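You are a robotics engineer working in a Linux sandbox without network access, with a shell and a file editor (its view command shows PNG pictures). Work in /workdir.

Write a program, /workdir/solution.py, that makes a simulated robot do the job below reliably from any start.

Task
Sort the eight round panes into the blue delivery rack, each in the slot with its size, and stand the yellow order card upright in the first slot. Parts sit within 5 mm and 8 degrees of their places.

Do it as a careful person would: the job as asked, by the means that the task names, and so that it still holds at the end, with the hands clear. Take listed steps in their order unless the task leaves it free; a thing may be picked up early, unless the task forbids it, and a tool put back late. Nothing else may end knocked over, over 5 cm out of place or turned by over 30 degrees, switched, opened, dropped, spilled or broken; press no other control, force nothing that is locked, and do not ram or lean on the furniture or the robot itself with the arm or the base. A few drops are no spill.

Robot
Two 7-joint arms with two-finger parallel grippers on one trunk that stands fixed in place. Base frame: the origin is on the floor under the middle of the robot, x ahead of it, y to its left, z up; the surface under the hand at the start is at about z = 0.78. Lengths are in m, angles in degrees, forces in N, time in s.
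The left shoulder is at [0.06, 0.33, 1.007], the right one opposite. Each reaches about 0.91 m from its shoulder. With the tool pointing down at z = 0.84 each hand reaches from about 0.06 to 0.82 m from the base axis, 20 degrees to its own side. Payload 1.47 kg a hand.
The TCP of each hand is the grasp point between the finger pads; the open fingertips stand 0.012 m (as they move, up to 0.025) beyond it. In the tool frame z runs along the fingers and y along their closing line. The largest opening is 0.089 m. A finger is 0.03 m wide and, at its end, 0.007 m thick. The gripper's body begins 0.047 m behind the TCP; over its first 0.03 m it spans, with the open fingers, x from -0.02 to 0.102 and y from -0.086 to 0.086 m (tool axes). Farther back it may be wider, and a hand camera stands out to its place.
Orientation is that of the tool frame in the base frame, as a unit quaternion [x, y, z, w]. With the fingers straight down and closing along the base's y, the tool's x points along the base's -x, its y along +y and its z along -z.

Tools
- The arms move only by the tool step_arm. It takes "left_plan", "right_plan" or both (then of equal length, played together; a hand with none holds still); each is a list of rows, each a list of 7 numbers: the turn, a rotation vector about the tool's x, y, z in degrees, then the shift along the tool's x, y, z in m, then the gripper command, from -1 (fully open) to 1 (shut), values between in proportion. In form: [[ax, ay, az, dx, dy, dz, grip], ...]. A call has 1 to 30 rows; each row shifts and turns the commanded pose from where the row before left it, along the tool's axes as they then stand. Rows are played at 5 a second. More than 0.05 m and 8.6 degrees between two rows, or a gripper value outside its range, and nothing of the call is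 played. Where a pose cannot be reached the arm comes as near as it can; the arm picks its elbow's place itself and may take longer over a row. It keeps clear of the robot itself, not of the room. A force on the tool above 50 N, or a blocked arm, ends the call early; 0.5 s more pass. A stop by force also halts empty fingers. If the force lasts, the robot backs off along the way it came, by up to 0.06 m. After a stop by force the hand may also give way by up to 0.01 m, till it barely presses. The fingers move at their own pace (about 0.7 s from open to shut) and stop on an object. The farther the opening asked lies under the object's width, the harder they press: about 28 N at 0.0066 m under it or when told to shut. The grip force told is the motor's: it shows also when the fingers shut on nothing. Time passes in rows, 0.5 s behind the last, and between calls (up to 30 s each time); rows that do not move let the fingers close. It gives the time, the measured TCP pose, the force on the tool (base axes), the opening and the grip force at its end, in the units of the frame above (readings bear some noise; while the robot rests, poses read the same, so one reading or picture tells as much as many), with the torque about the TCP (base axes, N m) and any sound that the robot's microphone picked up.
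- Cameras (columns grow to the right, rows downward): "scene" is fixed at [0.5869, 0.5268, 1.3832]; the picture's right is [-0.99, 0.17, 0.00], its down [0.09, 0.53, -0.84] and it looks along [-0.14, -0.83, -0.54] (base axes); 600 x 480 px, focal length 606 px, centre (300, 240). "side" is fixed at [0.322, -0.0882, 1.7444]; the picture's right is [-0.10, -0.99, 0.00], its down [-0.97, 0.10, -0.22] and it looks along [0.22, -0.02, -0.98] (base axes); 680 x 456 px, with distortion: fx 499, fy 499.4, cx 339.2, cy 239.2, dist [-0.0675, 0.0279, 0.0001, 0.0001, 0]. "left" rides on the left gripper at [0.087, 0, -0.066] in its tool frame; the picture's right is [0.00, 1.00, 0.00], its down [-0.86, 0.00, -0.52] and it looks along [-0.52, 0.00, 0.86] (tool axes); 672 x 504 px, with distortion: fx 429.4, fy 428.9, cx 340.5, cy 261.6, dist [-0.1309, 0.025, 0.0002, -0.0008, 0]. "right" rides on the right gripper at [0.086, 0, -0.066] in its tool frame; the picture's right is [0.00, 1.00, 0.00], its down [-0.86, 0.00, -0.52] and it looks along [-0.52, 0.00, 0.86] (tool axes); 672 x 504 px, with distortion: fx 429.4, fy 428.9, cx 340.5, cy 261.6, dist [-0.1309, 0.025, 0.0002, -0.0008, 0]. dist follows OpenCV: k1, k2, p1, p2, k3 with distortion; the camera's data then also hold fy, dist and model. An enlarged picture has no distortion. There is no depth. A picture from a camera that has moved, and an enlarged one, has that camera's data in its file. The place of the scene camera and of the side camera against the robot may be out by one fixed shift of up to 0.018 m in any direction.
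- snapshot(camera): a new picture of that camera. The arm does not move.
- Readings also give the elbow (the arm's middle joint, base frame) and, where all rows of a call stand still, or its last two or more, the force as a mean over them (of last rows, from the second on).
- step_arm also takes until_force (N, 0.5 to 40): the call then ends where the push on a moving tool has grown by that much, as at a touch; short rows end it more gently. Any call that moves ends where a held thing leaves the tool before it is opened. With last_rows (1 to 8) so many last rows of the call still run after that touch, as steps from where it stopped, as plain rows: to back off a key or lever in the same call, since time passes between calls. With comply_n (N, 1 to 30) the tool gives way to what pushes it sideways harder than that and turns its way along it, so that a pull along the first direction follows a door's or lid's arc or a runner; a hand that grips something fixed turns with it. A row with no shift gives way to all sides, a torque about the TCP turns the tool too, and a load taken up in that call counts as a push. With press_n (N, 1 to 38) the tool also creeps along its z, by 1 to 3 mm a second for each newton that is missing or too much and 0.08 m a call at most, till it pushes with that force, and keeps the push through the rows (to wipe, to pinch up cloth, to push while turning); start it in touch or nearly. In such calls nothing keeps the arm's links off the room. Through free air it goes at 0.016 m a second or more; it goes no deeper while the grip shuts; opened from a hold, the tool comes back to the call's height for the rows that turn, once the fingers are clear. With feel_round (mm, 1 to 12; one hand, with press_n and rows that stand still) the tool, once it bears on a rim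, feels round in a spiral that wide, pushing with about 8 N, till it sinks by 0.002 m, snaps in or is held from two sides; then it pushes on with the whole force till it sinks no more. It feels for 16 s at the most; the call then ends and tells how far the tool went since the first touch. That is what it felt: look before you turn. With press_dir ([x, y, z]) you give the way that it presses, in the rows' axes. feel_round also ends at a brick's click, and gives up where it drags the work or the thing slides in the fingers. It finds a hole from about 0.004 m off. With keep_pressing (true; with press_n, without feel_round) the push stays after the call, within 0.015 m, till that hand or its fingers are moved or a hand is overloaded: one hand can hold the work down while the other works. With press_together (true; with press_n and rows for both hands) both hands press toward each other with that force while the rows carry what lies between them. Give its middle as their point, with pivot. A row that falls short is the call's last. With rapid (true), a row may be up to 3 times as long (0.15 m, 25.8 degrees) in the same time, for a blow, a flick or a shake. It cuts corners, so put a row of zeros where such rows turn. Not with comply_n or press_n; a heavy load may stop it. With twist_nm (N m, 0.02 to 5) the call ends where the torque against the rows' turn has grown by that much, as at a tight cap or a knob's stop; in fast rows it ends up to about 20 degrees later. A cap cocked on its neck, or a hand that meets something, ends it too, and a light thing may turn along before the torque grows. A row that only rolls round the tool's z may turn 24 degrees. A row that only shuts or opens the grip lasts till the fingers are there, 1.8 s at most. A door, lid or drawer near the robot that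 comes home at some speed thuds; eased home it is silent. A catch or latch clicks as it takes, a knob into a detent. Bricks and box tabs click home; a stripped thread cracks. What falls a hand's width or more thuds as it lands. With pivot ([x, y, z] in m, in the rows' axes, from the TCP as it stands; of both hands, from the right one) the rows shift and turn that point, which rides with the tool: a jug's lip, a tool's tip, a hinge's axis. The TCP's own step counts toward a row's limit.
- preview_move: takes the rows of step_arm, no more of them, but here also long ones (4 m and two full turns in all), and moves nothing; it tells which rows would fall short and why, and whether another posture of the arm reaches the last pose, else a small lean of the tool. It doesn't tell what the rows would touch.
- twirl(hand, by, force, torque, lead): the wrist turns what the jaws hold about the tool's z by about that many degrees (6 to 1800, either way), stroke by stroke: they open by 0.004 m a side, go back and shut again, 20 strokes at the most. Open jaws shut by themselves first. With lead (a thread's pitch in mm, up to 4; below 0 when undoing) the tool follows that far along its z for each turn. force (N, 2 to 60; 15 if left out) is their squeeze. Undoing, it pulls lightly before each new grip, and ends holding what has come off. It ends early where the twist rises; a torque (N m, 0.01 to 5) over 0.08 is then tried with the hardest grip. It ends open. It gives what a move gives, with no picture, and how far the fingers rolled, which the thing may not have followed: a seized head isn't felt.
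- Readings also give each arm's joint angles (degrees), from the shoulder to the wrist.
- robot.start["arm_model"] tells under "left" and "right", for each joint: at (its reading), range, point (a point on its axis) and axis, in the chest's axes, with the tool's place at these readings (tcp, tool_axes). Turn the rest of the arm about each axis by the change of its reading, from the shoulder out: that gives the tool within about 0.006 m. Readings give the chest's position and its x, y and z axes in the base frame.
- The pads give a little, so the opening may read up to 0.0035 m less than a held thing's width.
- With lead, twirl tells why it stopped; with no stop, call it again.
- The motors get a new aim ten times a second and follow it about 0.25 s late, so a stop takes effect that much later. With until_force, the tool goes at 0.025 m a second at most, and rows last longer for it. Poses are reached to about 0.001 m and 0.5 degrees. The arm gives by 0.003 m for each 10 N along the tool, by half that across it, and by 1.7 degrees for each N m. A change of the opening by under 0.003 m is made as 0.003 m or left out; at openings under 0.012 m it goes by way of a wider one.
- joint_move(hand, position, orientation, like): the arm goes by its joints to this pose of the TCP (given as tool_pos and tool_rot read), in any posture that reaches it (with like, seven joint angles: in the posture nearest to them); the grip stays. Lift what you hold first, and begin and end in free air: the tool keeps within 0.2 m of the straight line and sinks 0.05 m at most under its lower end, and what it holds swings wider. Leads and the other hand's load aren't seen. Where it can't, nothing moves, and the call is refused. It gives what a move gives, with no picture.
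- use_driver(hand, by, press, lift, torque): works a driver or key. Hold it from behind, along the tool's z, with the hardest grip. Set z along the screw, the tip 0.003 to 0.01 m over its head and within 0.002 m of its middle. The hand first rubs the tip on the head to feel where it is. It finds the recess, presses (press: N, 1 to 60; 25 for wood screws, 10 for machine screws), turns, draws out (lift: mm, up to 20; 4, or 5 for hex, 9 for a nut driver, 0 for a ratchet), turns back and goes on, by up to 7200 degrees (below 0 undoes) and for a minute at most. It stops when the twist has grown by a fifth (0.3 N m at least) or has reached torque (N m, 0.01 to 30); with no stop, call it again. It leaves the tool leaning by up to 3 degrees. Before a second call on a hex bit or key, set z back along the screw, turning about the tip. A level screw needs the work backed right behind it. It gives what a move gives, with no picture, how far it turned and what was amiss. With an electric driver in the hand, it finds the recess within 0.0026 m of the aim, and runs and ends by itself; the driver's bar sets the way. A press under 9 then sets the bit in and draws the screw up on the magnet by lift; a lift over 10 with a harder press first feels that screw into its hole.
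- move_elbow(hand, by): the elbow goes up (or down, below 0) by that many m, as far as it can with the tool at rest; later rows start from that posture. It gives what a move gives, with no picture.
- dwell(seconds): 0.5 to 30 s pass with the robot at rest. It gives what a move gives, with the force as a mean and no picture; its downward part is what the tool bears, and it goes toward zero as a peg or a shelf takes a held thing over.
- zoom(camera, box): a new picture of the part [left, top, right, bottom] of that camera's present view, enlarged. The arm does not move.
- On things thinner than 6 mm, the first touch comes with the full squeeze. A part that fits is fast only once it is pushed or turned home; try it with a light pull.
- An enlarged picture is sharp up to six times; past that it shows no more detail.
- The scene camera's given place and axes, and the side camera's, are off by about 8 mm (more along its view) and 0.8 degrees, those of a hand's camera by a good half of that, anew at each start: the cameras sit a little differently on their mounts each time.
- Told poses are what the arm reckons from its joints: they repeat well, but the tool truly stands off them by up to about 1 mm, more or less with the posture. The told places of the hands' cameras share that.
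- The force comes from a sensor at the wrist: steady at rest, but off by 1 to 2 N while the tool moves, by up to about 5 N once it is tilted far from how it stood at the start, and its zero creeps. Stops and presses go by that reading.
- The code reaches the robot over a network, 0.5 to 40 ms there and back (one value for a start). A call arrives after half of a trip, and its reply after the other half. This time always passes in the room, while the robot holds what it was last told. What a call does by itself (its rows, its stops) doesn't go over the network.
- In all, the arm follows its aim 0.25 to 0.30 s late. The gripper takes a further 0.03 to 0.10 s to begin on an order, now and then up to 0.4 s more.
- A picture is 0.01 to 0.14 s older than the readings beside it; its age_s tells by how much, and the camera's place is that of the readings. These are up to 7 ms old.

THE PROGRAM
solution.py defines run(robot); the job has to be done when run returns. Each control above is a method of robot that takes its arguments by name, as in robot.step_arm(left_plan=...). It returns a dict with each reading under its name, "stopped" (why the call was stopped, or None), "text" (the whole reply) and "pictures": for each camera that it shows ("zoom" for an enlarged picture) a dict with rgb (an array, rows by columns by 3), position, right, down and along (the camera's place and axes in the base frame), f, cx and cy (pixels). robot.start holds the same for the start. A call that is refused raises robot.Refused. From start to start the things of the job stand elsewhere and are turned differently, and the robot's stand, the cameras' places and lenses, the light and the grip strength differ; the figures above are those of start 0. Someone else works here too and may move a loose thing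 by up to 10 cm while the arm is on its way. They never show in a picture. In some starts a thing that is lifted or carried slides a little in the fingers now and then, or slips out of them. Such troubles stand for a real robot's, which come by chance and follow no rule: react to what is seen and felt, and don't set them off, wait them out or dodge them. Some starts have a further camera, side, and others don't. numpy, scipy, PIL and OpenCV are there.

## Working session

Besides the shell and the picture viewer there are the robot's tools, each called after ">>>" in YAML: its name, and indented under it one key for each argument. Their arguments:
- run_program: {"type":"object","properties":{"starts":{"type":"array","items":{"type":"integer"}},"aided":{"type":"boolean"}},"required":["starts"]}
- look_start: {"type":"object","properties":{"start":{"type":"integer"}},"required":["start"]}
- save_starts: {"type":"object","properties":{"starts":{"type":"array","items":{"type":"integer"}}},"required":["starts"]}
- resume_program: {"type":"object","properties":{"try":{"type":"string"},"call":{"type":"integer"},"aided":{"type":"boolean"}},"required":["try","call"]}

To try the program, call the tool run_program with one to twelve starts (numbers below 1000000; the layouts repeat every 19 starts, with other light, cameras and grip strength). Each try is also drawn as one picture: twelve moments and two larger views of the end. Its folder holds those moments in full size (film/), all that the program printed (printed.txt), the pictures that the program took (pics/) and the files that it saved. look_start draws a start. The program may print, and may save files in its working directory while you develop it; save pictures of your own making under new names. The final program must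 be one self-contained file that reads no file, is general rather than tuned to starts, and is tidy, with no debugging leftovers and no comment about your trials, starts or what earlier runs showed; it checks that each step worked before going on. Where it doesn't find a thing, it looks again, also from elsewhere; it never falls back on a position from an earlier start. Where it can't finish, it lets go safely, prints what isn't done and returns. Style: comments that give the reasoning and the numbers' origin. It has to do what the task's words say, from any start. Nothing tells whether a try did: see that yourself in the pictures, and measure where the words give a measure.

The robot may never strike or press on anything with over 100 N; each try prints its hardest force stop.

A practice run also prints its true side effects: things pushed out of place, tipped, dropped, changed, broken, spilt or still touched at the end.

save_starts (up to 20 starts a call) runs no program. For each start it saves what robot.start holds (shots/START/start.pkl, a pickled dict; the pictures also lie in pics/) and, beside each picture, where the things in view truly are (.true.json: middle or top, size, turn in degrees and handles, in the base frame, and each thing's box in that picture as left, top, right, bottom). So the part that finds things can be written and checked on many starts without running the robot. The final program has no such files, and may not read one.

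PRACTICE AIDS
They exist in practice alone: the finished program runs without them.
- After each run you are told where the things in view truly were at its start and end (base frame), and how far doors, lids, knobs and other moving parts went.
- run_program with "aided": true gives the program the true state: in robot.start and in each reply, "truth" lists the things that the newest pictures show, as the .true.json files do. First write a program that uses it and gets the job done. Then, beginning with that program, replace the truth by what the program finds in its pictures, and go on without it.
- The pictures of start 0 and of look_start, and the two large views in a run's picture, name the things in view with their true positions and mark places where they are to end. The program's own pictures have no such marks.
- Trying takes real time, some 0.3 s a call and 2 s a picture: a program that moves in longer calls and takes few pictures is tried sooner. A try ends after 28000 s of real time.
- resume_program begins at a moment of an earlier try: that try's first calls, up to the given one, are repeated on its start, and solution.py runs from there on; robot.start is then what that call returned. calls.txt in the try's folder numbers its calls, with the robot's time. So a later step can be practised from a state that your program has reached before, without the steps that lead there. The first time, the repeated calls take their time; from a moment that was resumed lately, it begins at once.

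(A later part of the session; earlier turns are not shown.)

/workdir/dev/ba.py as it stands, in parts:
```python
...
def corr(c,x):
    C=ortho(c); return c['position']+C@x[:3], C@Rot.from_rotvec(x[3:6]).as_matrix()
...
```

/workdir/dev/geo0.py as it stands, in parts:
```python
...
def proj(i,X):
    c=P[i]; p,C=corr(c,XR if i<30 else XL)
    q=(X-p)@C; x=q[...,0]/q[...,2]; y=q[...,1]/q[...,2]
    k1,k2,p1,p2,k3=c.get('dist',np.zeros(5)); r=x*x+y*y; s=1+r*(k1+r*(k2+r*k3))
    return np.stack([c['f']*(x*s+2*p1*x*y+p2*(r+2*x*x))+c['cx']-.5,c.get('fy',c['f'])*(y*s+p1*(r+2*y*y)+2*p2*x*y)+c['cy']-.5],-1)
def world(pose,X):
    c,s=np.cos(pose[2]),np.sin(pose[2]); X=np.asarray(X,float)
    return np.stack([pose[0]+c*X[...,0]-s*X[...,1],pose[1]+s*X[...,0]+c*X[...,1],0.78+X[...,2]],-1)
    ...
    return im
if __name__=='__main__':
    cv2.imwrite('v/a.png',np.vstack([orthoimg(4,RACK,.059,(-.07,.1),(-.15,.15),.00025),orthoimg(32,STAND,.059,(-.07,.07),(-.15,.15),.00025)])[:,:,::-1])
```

>>> run_program:
  starts: [0]

```text
start 0: the program ran to its end; ended at 57 s after 44 calls; force stops 0; side effects: none; picture: runs/004_start0/film.png
truly, at the start (base frame, m): delivery rack middle [0.576, -0.243, 0.809], turned 150.0 degrees; round pane middle [0.47, 0.064, 0.854], turned -100.0 degrees; round pane middle [0.5, 0.059, 0.837], turned -100.0 degrees; round pane middle [0.531, 0.053, 0.866], turned -100.0 degrees; round pane middle [0.561, 0.048, 0.849], turned -100.0 degrees; round pane middle [0.592, 0.043, 0.878], turned -100.0 degrees; round pane middle [0.622, 0.038, 0.843], turned -100.0 degrees; round pane middle [0.653, 0.033, 0.872], turned -100.0 degrees; round pane middle [0.684, 0.027, 0.86], turned -100.0 degrees; order card middle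 [0.439, 0.069, 0.842], turned -100.0 degrees; pane stand middle [0.561, 0.048, 0.809], turned -100.0 degrees
truly, at the end (base frame, m): delivery rack middle [0.576, -0.243, 0.809], turned 150.0 degrees; round pane middle [0.47, 0.064, 0.854], turned -100.0 degrees; round pane middle [0.5, 0.059, 0.837], turned -100.0 degrees; round pane middle [0.531, 0.053, 0.866], turned -100.0 degrees; round pane middle [0.561, 0.048, 0.849], turned -100.0 degrees; round pane middle [0.527, -0.358, 0.878], turned -30.0 degrees; round pane middle [0.622, 0.038, 0.843], turned -100.0 degrees; round pane middle [0.653, 0.033, 0.872], turned -100.0 degrees; round pane middle [0.684, 0.027, 0.86], turned -100.0 degrees; order card middle [0.439, 0.069, 0.842], turned -100.0 degrees; pane stand middle [0.561, 0.048, 0.809], turned -100.0 degrees; leaflet middle [0.867, -0.191, 0.913], turned -89.0 degrees
11 (right hand): the force on the tool changed by as much as was asked; the commanded pose now lies on the row's line, as far along as the tool got [] t 48.3
   J [4.8, 0.9, -8.1, 119.5, 0.0, 59.6, -153.4] F [-0.3, 0.1, -2.0] [-0.05, 0.2, -2.02] T [0.0, -0.05, 0.0] gap 0.0048 26.9
t: 48.3
left_tool_pos: [0.3498, 0.4501, 1.1499]
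left_tool_rot: [-0.175, 0.985, -0.001, 0.001]
left_ft_force: [0.1, -0.2, 0.0]
left_ft_torque: [0.04, 0.03, 0.01]
left_finger_gap: 0.0888
left_grasp_force: 0.1
left_joint angles: [24.1, -35.9, -29.1, 113.2, -16.7, 98.6, -162.7]
left_elbow: [-0.052, 0.40
   J [4.8, 0.7, -8.1, 119.8, 0.0, 59.3, -153.4] F [0.7, -0.3, -0.7] [0.04, -0.05, -1.49] T [0.0, -0.11, -0.01] gap 0.0048 27.1
   J [4.8, 0.8, -8.2, 119.7, 0.3, 59.6, -153.7] F [-0.1, 0.0, 0.0] [0.08, -0.01, -0.1] T [-0.01, -0.02, 0.0] gap 0.0188 0.1
go right [ 0.5261 -0.3574  1.0052] err [ 0.1  0.1 -0.3] [-0.08  0.14 -0.09] None [] t 51.9
   J [4.7, -1.8, -8.0, 112.7, -0.1, 69.1, -153.4] F [0.1, 0.3, -0.2] [0.08, -0.01, -0.1] T [-0.04, 0.01, 0.0] gap 0.0188 0.0
go right [ 0.5 -0.1  1.1] err [ 1.6 -0.6 -0.1] [-0.19 -0.31  0.39] None [] t 54.2
   J [18.8, 4.3, 9.3, 90.1, -1.1, 85.6, -51.4] F [0.0, 0.0, -0.1] [0.08, -0.01, -0.1] T [0.0, 0.0, 0.01] gap 0.0188 0.1
0 [ 0.  0. -1.] right hand would fall short: row 1 (row 1: the arm is stretched; short by 0.065 m and 0.0 degrees; no clear posture reaches the last pose from here; it does with the tool turned by [17.0, -25.0, 0.0] degrees about the base axes)
15 [-0.04494346 -0.254887   -0.96592583] right hand would fall short: row 1 (row 1: the arm is stretched; short by 0.108 m and 6.0 degrees; no clear posture reaches the last pose from here)
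30 [-0.08682409 -0.49240388 -0.8660254 ] right hand would fall short: row 1 (row 1: the arm is stretched; short by 0.136 m and 15.0 degrees; no clear posture reaches the last pose from here)
45 [-0.1227878  -0.69636424 -0.70710678] right hand would fall short: row 1 (row 1: the arm is stretched; short by 0.156 m and 25.0 degrees; no clear posture reaches the last pose from here)
go right [0.62 0.   1.05] err [-46.8 -37.9  18.6] [ 0.14 11.78  0.07] None [] t 56.0
   J [34.6, 52.6, 5.9, 20.4, -19.1, 119.9, -48.9] F [-0.1, 0.2, -0.1] [0.08, -0.01, -0.1] T [-0.04, -0.01, 0.02] gap 0.0188 0.0
go right [0.684 0.027 1.   ] err [-109.6  -65.2   66.5] [ 0.21 11.69  0.05] None [] t 56.7
   J [34.5, 52.5, 5.9, 20.9, -19.0, 119.6, -48.9] F [0.0, 0.1, -0.2] [0.08, -0.01, -0.1] T [-0.03, -0.01, 0.02] gap 0.0188 0.0
```

```bash
cd /workdir; cat runs/004_start0/printed.txt | cut -c1-260
```

```text
go left [0.35 0.45 1.15] err [-0.5  0.3 -0.1] [ 0.25 -0.07 -0.15] None [] t 2.6
   J [24.1, -36.0, -29.2, 113.2, -16.7, 98.5, -162.8] F [0.3, -0.3, 0.3] None T [0.04, 0.03, 0.0] gap 0.0888 0.1
go right [ 0.45 -0.2   1.12] err [0.4 0.2 0.8] [-0.15 -0.06 -0.05] None [] t 4.5
   J [88.2, -24.8, -53.8, 103.7, -19.9, 91.3, -93.5] F [-0.1, 0.2, 0.3] None T [-0.03, -0.03, 0.0] gap 0.0888 0.0
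jm 6.5 None t: 6.5 [0.4497, -0.1997, 1.1201]
   J [22.9, -12.3, -3.8, 104.8, -0.7, 87.4, -110.9] F [0.0, -0.3, -0.2] None T [0.05, -0.01, 0.0] gap 0.0888 0.0
go right [ 0.55 -0.1   1.1 ] err [ 0.4 -0.3 -0.2] [ 0.24 -0.41  0.16] None [] t 8.1
   J [25.4, 14.3, -0.3, 77.0, -0.1, 89.1, -64.7] F [-0.3, -0.2, 0.1] None T [0.02, -0.06, 0.01] gap 0.0888 0.0
go right [ 0.55 -0.1   1.1 ] err [ 0.3 -0.7 -0.3] [ 0.23  0.23 -0.11] None [] t 11.0
   J [30.9, 13.5, -7.0, 78.4, 1.8, 87.8, 23.8] F [0.0, 0.3, 0.1] None T [-0.03, 0.0, 0.0] gap 0.0888 0.0
go right [ 0.55 -0.1   1.1 ] err [-0.1  0.1 -0.5] [ 0.   -0.16  0.16] None [] t 13.9
   J [36.6, 14.1, -14.0, 77.9, 3.5, 88.4, 113.0] F [0.1, -0.2, 0.2] None T [0.02, 0.02, -0.01] gap 0.0888 0.1
go right [ 0.55 -0.1   1.1 ] err [-0.7  0.8  0.1] [ 0.   -0.11 -0.34] None [] t 16.9
   J [29.1, 13.9, -4.7, 77.7, 1.1, 88.5, 24.2] F [0.1, 0.2, 0.0] None T [-0.02, 0.01, -0.01] gap 0.0888 0.1
go right [ 0.35 -0.35  1.1 ] err [ 0.1  0.9 -0.7] [-0.24  0.24 -0.  ] None [] t 19.8
   J [30.8, -40.3, -22.3, 126.6, -14.1, 91.3, -77.0] F [-0.3, 0.3, -0.1] None T [-0.03, -0.04, 0.0] gap 0.0888 0.0
go right [0.3 0.  1.1] err [ 0.   0.3 -1.2] [-0.   -0.65  0.32] None [] t 22.2
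   J [42.0, -13.1, 10.6, 108.8, 2.1, 84.6, -37.6] F [0.1, -0.1, 0.2] None T [0.01, 0.01, -0.01] gap 0.0888 0.1
go right [0.59 0.04 1.05] err [ 0.7  0.8 -2.1] [ 0.41  0.05 -0.51] None [] t 24.4
   J [34.5, 43.2, 0.7, 41.2, -0.2, 95.8, -45.5] F [0.1, 0.1, -0.4] None T [-0.02, -0.01, -0.01] gap 0.0888 0.0
go right [0.5918 0.0426 0.9902] err [-0.4 -0.7  1.1] [-0.16  0.01  0.14] None [] t 25.5
   J [34.6, 38.2, 0.8, 59.0, -0.6, 82.6, -44.5] F [0.0, 0.1, 0.0] [0.08, 0.03, 0.04] T [-0.01, 0.0, 0.0] gap 0.0188 0.1
   J [34.6, 38.2, 0.8, 59.0, -0.6, 82.6, -44.5] F [0.0, 0.2, 0.1] [0.04, 0.07, 0.05] T [-0.02, 0.0, 0.0] gap 0.0188 0.0
go right [0.5918 0.0426 0.9452] err [ 0.6  0.  -0.1] [-0.16  0.01  0.3 ] None [] t 30.2
   J [34.4, 38.2, 1.0, 66.7, -0.7, 75.0, -44.4] F [-0.1, 0.1, 0.1] [0.04, 0.07, 0.05] T [-0.02, -0.01, -0.01] gap 0.0188 0.1
   J [34.4, 38.3, 1.1, 66.6, -0.7, 75.0, -44.4] F [0.0, 0.6, 0.2] [0.04, 0.27, 0.2] T [-0.02, 0.03, 0.02] gap 0.0052 27.1
go right [0.5918 0.0426 0.9902] err [-0.2 -0.2 -0.6] [-0.07  0.09  0.14] None [] t 32.8
   J [34.3, 38.2, 1.3, 59.4, -0.9, 82.3, -44.3] F [0.2, 0.0, -2.3] [0.04, 0.27, 0.2] T [-0.01, 0.03, -0.01] gap 0.0048 26.7
   J [34.3, 38.3, 1.3, 59.2, -0.9, 82.4, -44.3] F [0.1, 0.0, -2.1] [0.1, 0.08, -2.09] T [0.0, 0.01, 0.0] gap 0.0048 27.1
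   J [34.3, 38.3, 1.3, 59.2, -0.9, 82.4, -44.3] F [0.0, 0.1, -2.1] [0.07, 0.07, -2.1] T [-0.02, 0.0, 0.0] gap 0.0048 26.7
go right [0.5618 0.0126 1.1052] err [-0.2 -0.3  0.3] [-0.07  0.09  0.14] None [] t 37.8
   J [33.4, 33.0, 1.8, 48.5, -1.0, 98.4, -45.0] F [0.0, 0.0, -2.0] [0.07, 0.07, -2.1] T [0.01, 0.0, -0.01] gap 0.0048 27.3
go right [ 0.5261 -0.3574  1.1052] err [0.9 0.1 1.3] [ 0.11 -0.03 -0.09] None [] t 42.1
   J [5.2, -1.5, -8.3, 95.7, -0.3, 85.8, -153.2] F [-0.2, 0.2, -1.9] [0.07, 0.07, -2.1] T [-0.05, -0.02, 0.0] gap 0.0048 27.3
go right [ 0.5261 -0.3574  0.9902] err [ 0.2  0.4 -0.7] [ 0.08 -0.14 -0.09] None [] t 43.9
   J [5.0, -1.3, -8.2, 114.6, -0.4, 66.6, -153.1] F [-0.1, 0.1, -1.9] [0.07, 0.07, -2.1] T [-0.02, -0.02, 0.0] gap 0.0048 27.0
   J [5.0, -1.3, -8.2, 114.6, -0.4, 66.7, -153.1] F [-0.1, 0.3, -2.0] [-0.05, 0.2, -2.02] T [-0.04, -0.02, 0.0] gap 0.0048 26.9
go right [ 0.5261 -0.3574  0.9372] err [0.6 0.3 8. ] [ 0.11 -0.03 -0.09] stopped in row 11 (right hand): the force on the tool changed by as much as was asked; the commanded pose now lies on the row's line, as far along as the tool got [] t 48.3
   J [4.8, 0.9, -8.1, 119.5, 0.0, 59.6, -153.4] F [-0.3, 0.1, -2.0] [-0.05, 0.2, -2.02] T [0.0, -0.05, 0.0] gap 0.0048 26.9
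t: 48.3
left_tool_pos: [0.3498, 0.4501, 1.1499]
left_tool_rot: [-0.175, 0.985, -0.001, 0.001]
left_ft_force: [0.1, -0.2, 0.0]
left_ft_torque: [0.04, 0.03, 0.01]
left_finger_gap: 0.0888
left_grasp_force: 0.1
left_joint angles: [24.1, -35.9, -29.1, 113.2, -16.7, 98.6, -162.7]
left_elbow: [-0.052, 0.40
   J [4.8, 0.7, -8.1, 119.8, 0.0, 59.3, -153.4] F [0.7, -0.3, -0.7] [0.04, -0.05, -1.49] T [0.0, -0.11, -0.01] gap 0.0048 27.1
   J [4.8, 0.8, -8.2, 119.7, 0.3, 59.6, -153.7] F [-0.1, 0.0, 0.0] [0.08, -0.01, -0.1] T [-0.01, -0.02, 0.0] gap 0.0188 0.1
go right [ 0.5261 -0.3574  1.0052] err [ 0.1  0.1 -0.3] [-0.08  0.14 -0.09] None [] t 51.9
   J [4.7, -1.8, -8.0, 112.7, -0.1, 69.1, -153.4] F [0.1, 0.3, -0.2] [0.08, -0.01, -0.1] T [-0.04, 0.01, 0.0] gap 0.0188 0.0
go right [ 0.5 -0.1  1.1] err [ 1.6 -0.6 -0.1] [-0.19 -0.31  0.39] None [] t 54.2
   J [18.8, 4.3, 9.3, 90.1, -1.1, 85.6, -51.4] F [0.0, 0.0, -0.1] [0.08, -0.01, -0.1] T [0.0, 0.0, 0.01] gap 0.0188 0.1
0 [ 0.  0. -1.] right hand would fall short: row 1 (row 1: the arm is stretched; short by 0.065 m and 0.0 degrees; no clear posture reaches the last pose from here; it does with the tool turned by [17.0, -25.0, 0.0] degrees about the base axes)
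15 [-0.04494346 -0.254887   -0.96592583] right hand would fall short: row 1 (row 1: the arm is stretched; short by 0.108 m and 6.0 degrees; no clear posture reaches the last pose from here)
30 [-0.08682409 -0.49240388 -0.8660254 ] right hand would fall short: row 1 (row 1: the arm is stretched; short by 0.136 m and 15.0 degrees; no clear posture reaches the last pose from here)
45 [-0.1227878  -0.69636424 -0.70710678] right hand would fall short: row 1 (row 1: the arm is stretched; short by 0.156 m and 25.0 degrees; no clear posture reaches the last pose from here)
go right [0.62 0.   1.05] err [-46.8 -37.9  18.6] [ 0.14 11.78  0.07] None [] t 56.0
   J [34.6, 52.6, 5.9, 20.4, -19.1, 119.9, -48.9] F [-0.1, 0.2, -0.1] [0.08, -0.01, -0.1] T [-0.04, -0.01, 0.02] gap 0.0188 0.0
go right [0.684 0.027 1.   ] err [-109.6  -65.2   66.5] [ 0.21 11.69  0.05] None [] t 56.7
   J [34.5, 52.5, 5.9, 20.9, -19.0, 119.6, -48.9] F [0.0, 0.1, -0.2] [0.08, -0.01, -0.1] T [-0.03, -0.01, 0.02] gap 0.0188 0.0
```

```bash
cd /workdir; python3 - <<'E'
import pickle,cv2,numpy as np
L=pickle.load(open('runs/004_start0/log.pkl','rb'))
print([t for t,r in L])
P=[cv2.resize(list(r['pictures'].values())[0]['rgb'],(672,504)) for t,r in L]
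cv2.imwrite('v/a.png',(np.vstack([np.hstack([P[0],P[2],P[3]]),np.hstack([P[5],P[6],P[8]])]))[:,:,::-1])
E
```

```text
['hover', 'at', 'shut', 'lift', 'lift', 'over', 'over', 'in', 'out', 'lean', 'lean']
```

View /workdir/v/a.png

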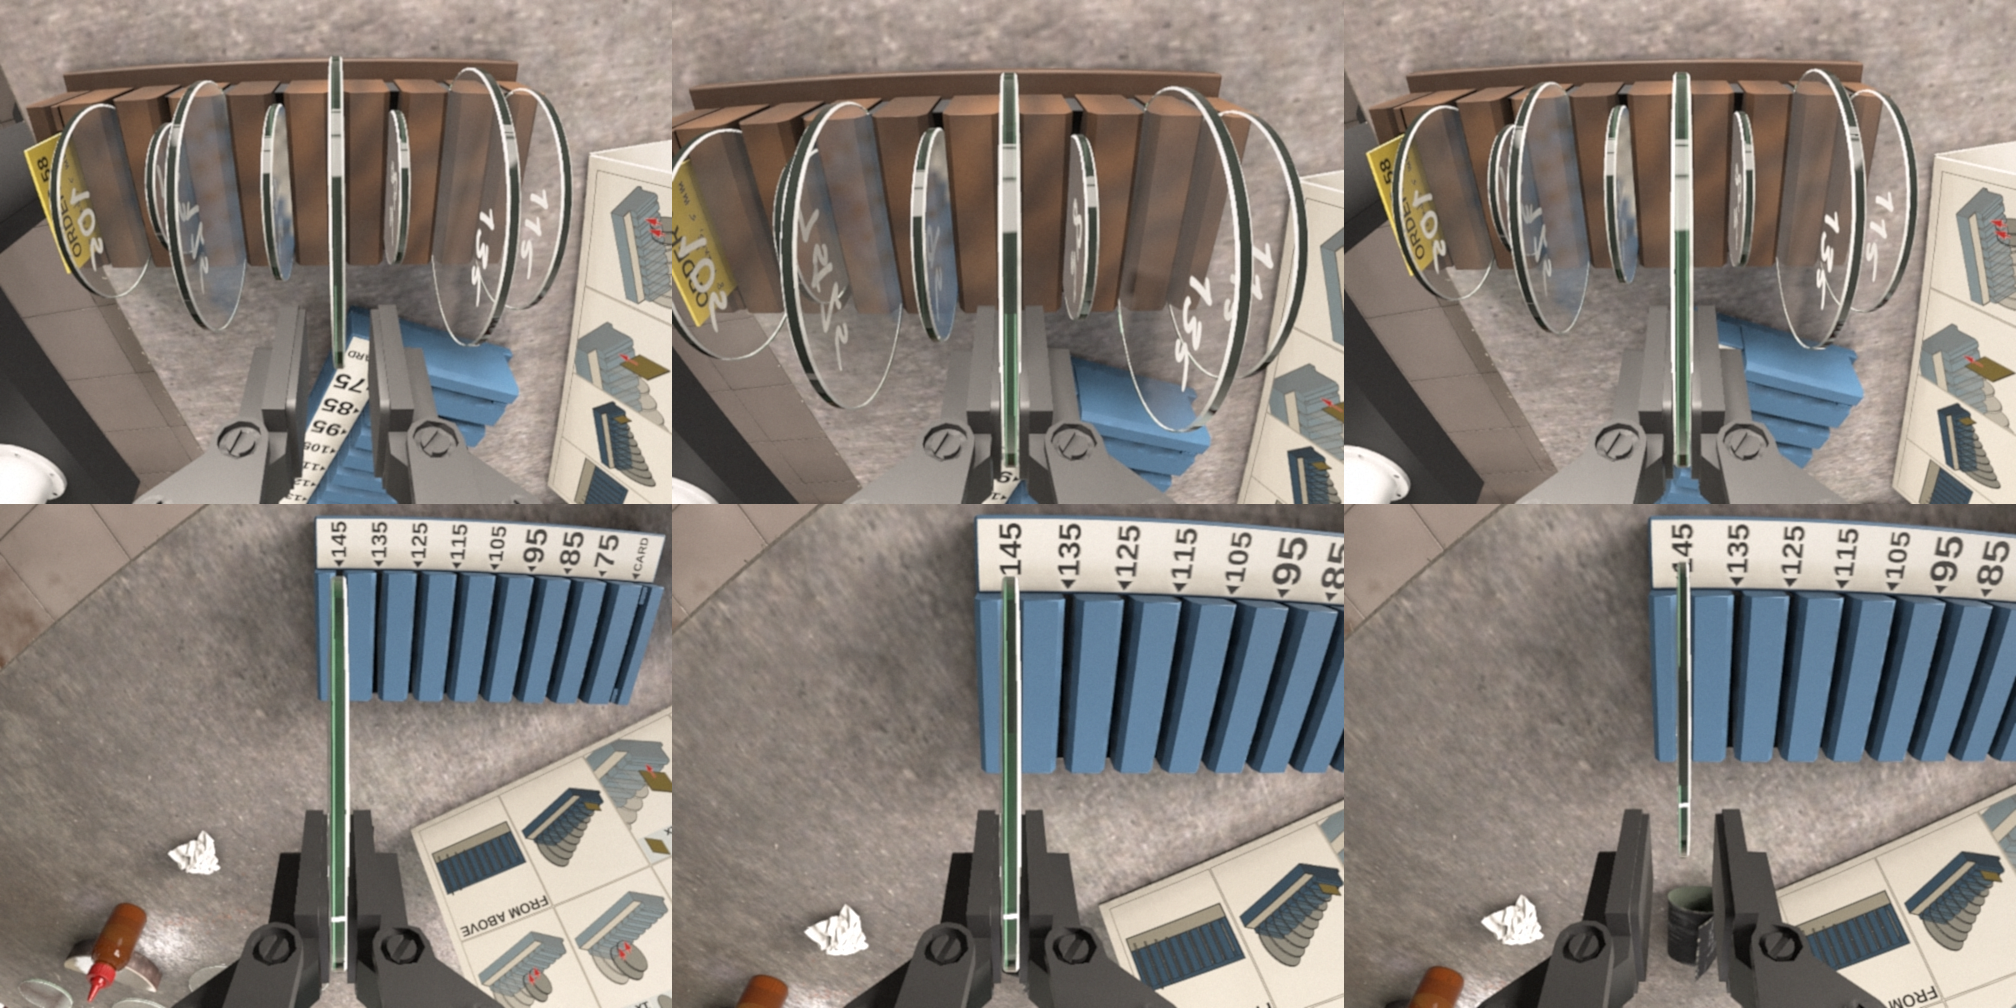

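```bash
cd /workdir; cat > dev/geo1.py <<'E'
import sys; sys.path.insert(0,'dev')
from geo0 import *
import geo0
from scipy.spatial import ConvexHull
G=dict(hx=.052,H=.059,cw=.003,cd=.006,sw=.003,cs=.002,ye=.1405,hb=.012,bx=.064,by=.143,lx0=.055,lx1=.092,hl=.04,ly=.143,sx=.0375,sz=.053,pitch=.031,ecw=.003,lx2=.092,lby=.143)
def prism(prof,x0,x1):
    prof=np.array(prof); n=len(prof)
    V=np.array([[x,y,z] for x in (x0,x1) for y,z in prof])
    E=[(i,i+n) for i in range(n)]+[(i+o,(i+1)%n+o) for o in (0,n) for i in range(n)]
    return V,E
def box(x0,x1,y0,y1,z0,z1): return prism([(y0,z0),(y1,z0),(y1,z1),(y0,z1)],x0,x1)
def model(g,rack):
    S=[box(-g['bx'],g['lx2'] if rack else g['bx'],-g['by'],g['by'],0,g['hb'])]
    hw=[g['cs']]+[g['sw']]*8; ys=(np.arange(9)-4)*g['pitch']
    lo=[-g['ye']]+list(ys+hw); hi=list(ys-hw)+[g['ye']]
    for k,(a,b) in enumerate(zip(lo,hi)):
        ca=g['ecw'] if k==0 else g['cw']; cb=g['ecw'] if k==9 else g['cw']
        S.append(prism([(a,g['hb']),(b,g['hb']),(b,g['H']-g['cd']),(b-cb,g['H']),(a+ca,g['H']),(a,g['H']-g['cd'])],-g['hx'],g['hx']))
    for s in (-1,1): S.append(box(s*g['sx'],s*g['hx'],ys[0]-hw[0],ys[0]+hw[0],g['hb'],g['sz']))
    if rack: S.append(box(g['lx0'],g['lx1'],-g['ly'],g['ly'],g['hb'],g['hl']))
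    return S
def samples(S,counts=None):
    segs=np.array([[V[a],V[b]] for V,E in S for a,b in E])
    if counts is None: counts=np.maximum(1,np.round(np.linalg.norm(segs[:,1]-segs[:,0],axis=1)/.004)).astype(int)
    idx=np.repeat(np.arange(len(segs)),counts); t=np.concatenate([(np.arange(c)+.5)/c for c in counts])
    d=segs[idx,1]-segs[idx,0]
    return segs[idx,0]+d*t[:,None],d/np.linalg.norm(d,axis=1)[:,None],counts
def visible(S,X,cam):
    ok=np.ones(len(X),bool); d=cam-X
    for V,E in S:
        eq=ConvexHull(V).equations
        a=X@eq[:,:3].T+eq[:,3]+2e-5; b=d@eq[:,:3].T
        with np.errstate(all='ignore'): t=-a/b
        t0=np.max(np.where(b<0,t,0),1); t1=np.min(np.where(b>0,t,1),1)
        ok&=~((t0<t1))
    return ok
def local(pose,p):
    c,s=np.cos(pose[2]),np.sin(pose[2]); d=p-[pose[0],pose[1],.78]
    return np.array([c*d[0]+s*d[1],-s*d[0]+c*d[1],d[2]])
def draw(i,g,pose,rack,sc=1):
    S=model(g,rack); X,T,_=samples(S); v=visible(S,X,local(pose,corr(P[i],geo0.XR if i<30 else geo0.XL)[0]))
    im=cv2.resize((255*(P[i]['rgb'][:504,:672]/255.)**.6).astype(np.uint8),None,fx=sc,fy=sc,interpolation=cv2.INTER_CUBIC)
    for u in proj(i,world(pose,X[v])):
        if abs(u).max()<2000: cv2.circle(im,tuple(int(round(((a+.5)*sc-.5)*16)) for a in u),16,(255,0,0),-1,cv2.LINE_AA,4)
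    return im
if __name__=='__main__':
    cv2.imwrite('v/a.png',np.vstack([np.hstack([draw(i,G,RACK,1) for i in r]) for r in ((17,27,29),(16,22,28))])[:,:,::-1])
E
python3 dev/geo1.py
```

```text
(no output)
```

View /workdir/v/a.png

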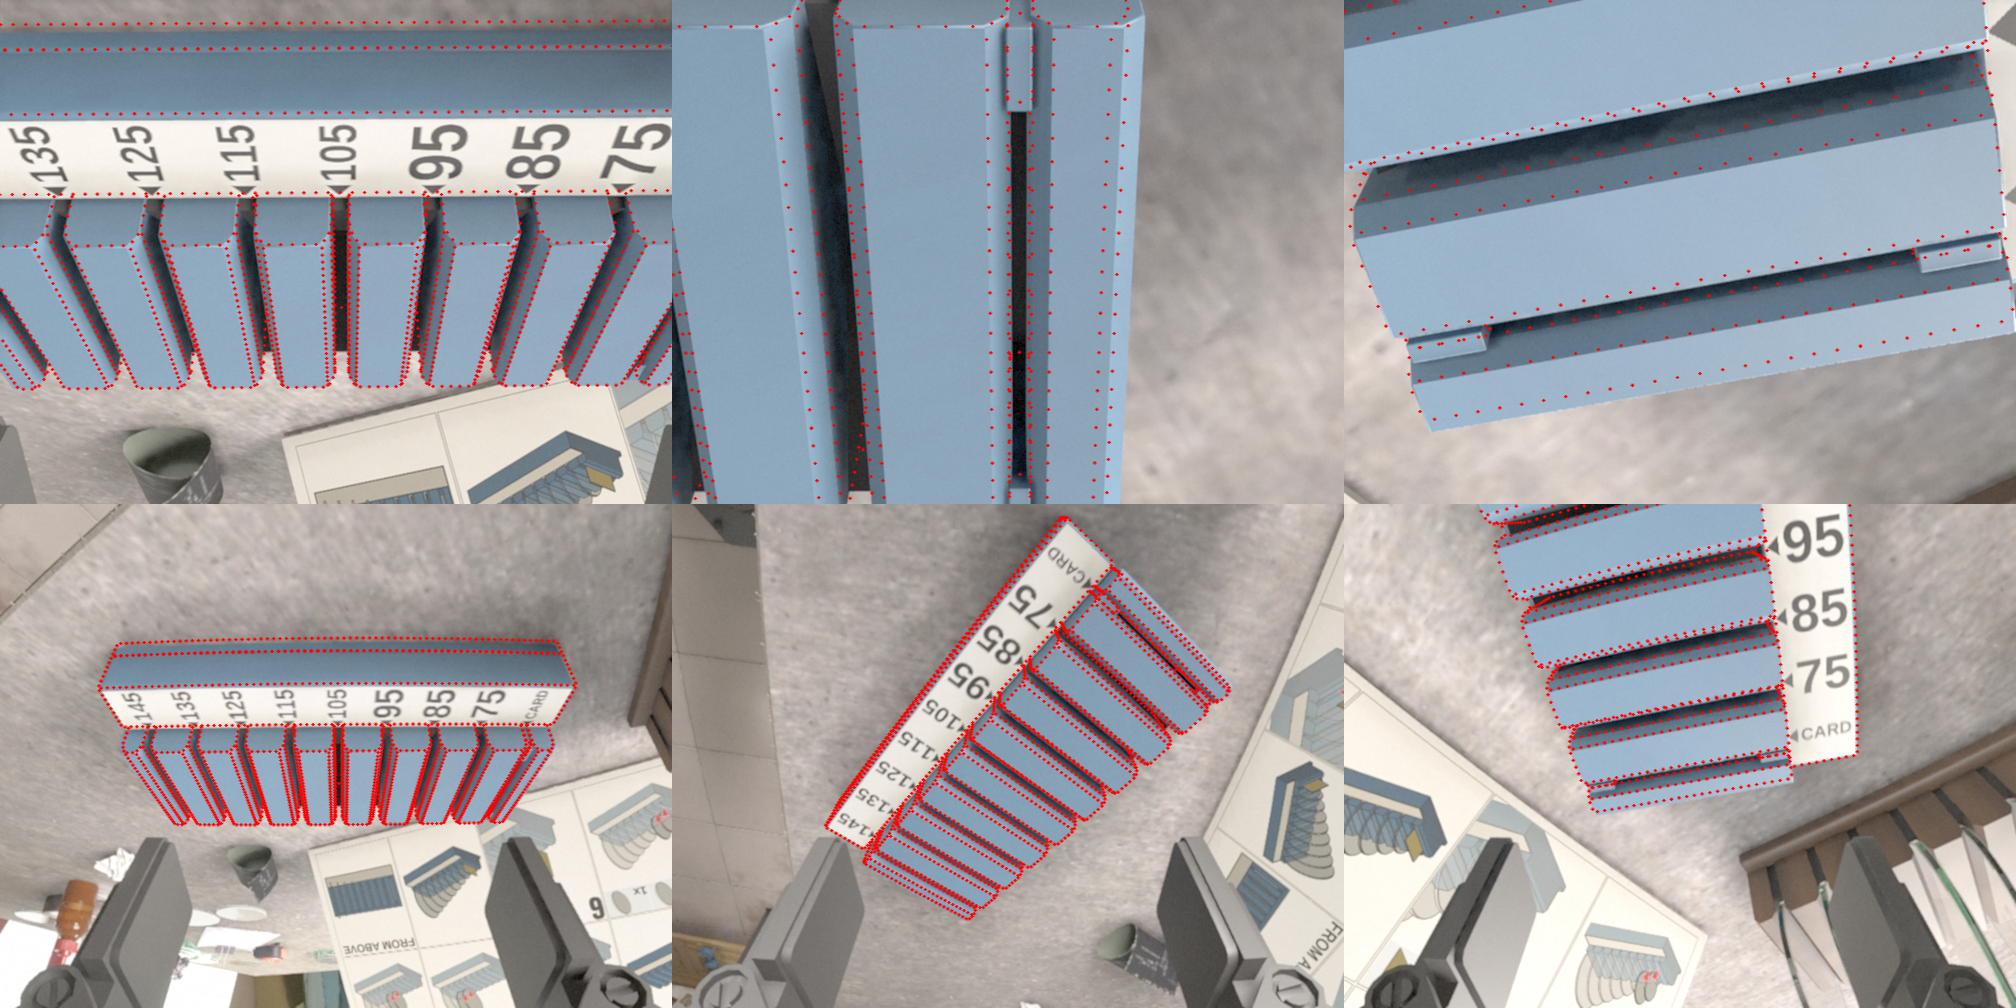

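```bash
cd /workdir; cat > dev/geo2.py <<'E'
import sys; sys.path.insert(0,'dev')
from geo1 import *
from scipy.ndimage import map_coordinates
G.update(ye=.143,sw=.0033,hl=.038,lx0=.054)
names=['hx','H','cw','cd','sw','cs','ye','hb','by','lx0','lx1','hl','ly','sx','sz','pitch','ecw']
ids=[0,1,2,3,4,5,6,7,16,17,18,19,20,21,22,23,24,25,26,27,28,29]
x=np.r_[RACK,geo0.XR,[G[n] for n in names]]
def unpack(x):
    g=dict(G); g.update(zip(names,x[9:])); g['lx2']=g['lx1']; geo0.XR=x[3:9]; return g,x[:3]
IM={i:cv2.GaussianBlur((P[i]['rgb']/255.).astype(np.float32)**.6,(0,0),.7) for i in ids}
counts=samples(model(G,1))[2]
for it,rng in enumerate((.0015,.001,.001,.0007)):
    g,pose=unpack(x); S=model(g,1); X,T,_=samples(S,counts); obs=[]
    for i in ids:
        cam=corr(P[i],geo0.XR)[0]; v=visible(S,X,local(pose,cam)); idx=np.nonzero(v)[0]
        u=proj(i,world(pose,X[v])); t=proj(i,world(pose,X[v]+T[v]*.001))-u; L=np.linalg.norm(t,axis=1); t/=L[:,None]; n=t[:,::-1]*[1,-1]
        ppm=P[i]['f']/np.linalg.norm(cam-world(pose,np.zeros(3))); K=max(2,rng*ppm); ks=np.arange(-K-.5,K+.6,.25)
        pts=u[:,None,None]+n[:,None,None]*ks[None,:,None,None]+t[:,None,None]*np.linspace(-1,1,5)[None,None,:,None]*L[:,None,None,None]*1.5
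        pr=np.stack([map_coordinates(IM[i][...,c],[pts[...,1],pts[...,0]],order=1,mode='nearest').mean(2) for c in range(3)],-1)
        gr=np.linalg.norm(pr[:,4:]-pr[:,:-4],axis=-1); k=gr.argmax(1); h,w=IM[i].shape[:2]
        ok=(k>0)&(k<gr.shape[1]-1)&(gr.max(1)>.02)&(u>8).all(1)&(u<[w-8,h-8]).all(1)
        obs.append((i,idx[ok],(u+n*ks[k+2][:,None])[ok],n[ok],ppm))
    def res(x):
        g,pose=unpack(x); X=samples(model(g,1),counts)[0]
        return np.concatenate([((proj(i,world(pose,X[j]))-u)*n).sum(1)/ppm*1000 for i,j,u,n,ppm in obs])
    x=least_squares(res,x,loss='cauchy',f_scale=.2,x_scale=.001,max_nfev=12).x; r=res(x)
    print(len(r),np.median(abs(r)),x[:2]*1000,np.degrees(x[2]),x[3:6]*1000,np.degrees(x[6:9]),{n:round(float(v)*1000,2) for n,v in zip(names,x[9:])})
g,pose=unpack(x)
cv2.imwrite('v/a.png',np.vstack([np.hstack([draw(i,g,pose,1) for i in (17,27,29)]),np.hstack([draw(i,g,STAND,0) for i in (34,42,44)])])[:,:,::-1])
E
python3 dev/geo2.py
```

```text
21632 0.22629724317998307 [ 587.76 -249.74] 150.12295784701246 [ 0.83  1.97 -9.43] [0.08 0.01 0.07] {'hx': 51.73, 'H': 59.69, 'cw': 3.6, 'cd': 5.16, 'sw': 2.88, 'cs': 1.23, 'ye': 142.96, 'hb': 8.94, 'by': 142.94, 'lx0': 52.51, 'lx1': 90.98, 'hl': 37.51, 'ly': 143.08, 'sx': 36.92, 'sz': 52.84, 'pitch': 30.97, 'ecw': 3.66}
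22930 0.21703308587991077 [ 587.72 -249.72] 150.14502623128863 [ 0.84  1.93 -9.42] [0.08 0.   0.06] {'hx': 51.74, 'H': 59.69, 'cw': 3.64, 'cd': 5.07, 'sw': 2.84, 'cs': 1.2, 'ye': 142.94, 'hb': 7.63, 'by': 142.94, 'lx0': 52.28, 'lx1': 90.61, 'hl': 38.16, 'ly': 143.04, 'sx': 36.95, 'sz': 52.45, 'pitch': 30.96, 'ecw': 3.65}
22729 0.20152718022748742 [ 587.72 -249.74] 150.14896724627505 [ 0.82  1.92 -9.43] [0.08 0.   0.06] {'hx': 51.74, 'H': 59.71, 'cw': 3.64, 'cd': 5.05, 'sw': 2.84, 'cs': 1.19, 'ye': 142.94, 'hb': 7.23, 'by': 142.93, 'lx0': 52.37, 'lx1': 90.52, 'hl': 38.34, 'ly': 143.05, 'sx': 35.85, 'sz': 52.2, 'pitch': 30.96, 'ecw': 3.65}
22429 0.20257303031425516 [ 587.72 -249.74] 150.14582041098723 [ 0.84  1.92 -9.43] [0.08 0.   0.06] {'hx': 51.74, 'H': 59.71, 'cw': 3.64, 'cd': 5.04, 'sw': 2.84, 'cs': 1.19, 'ye': 142.94, 'hb': 7.09, 'by': 142.95, 'lx0': 52.49, 'lx1': 90.47, 'hl': 38.6, 'ly': 143.02, 'sx': 35.22, 'sz': 51.85, 'pitch': 30.96, 'ecw': 3.64}
```

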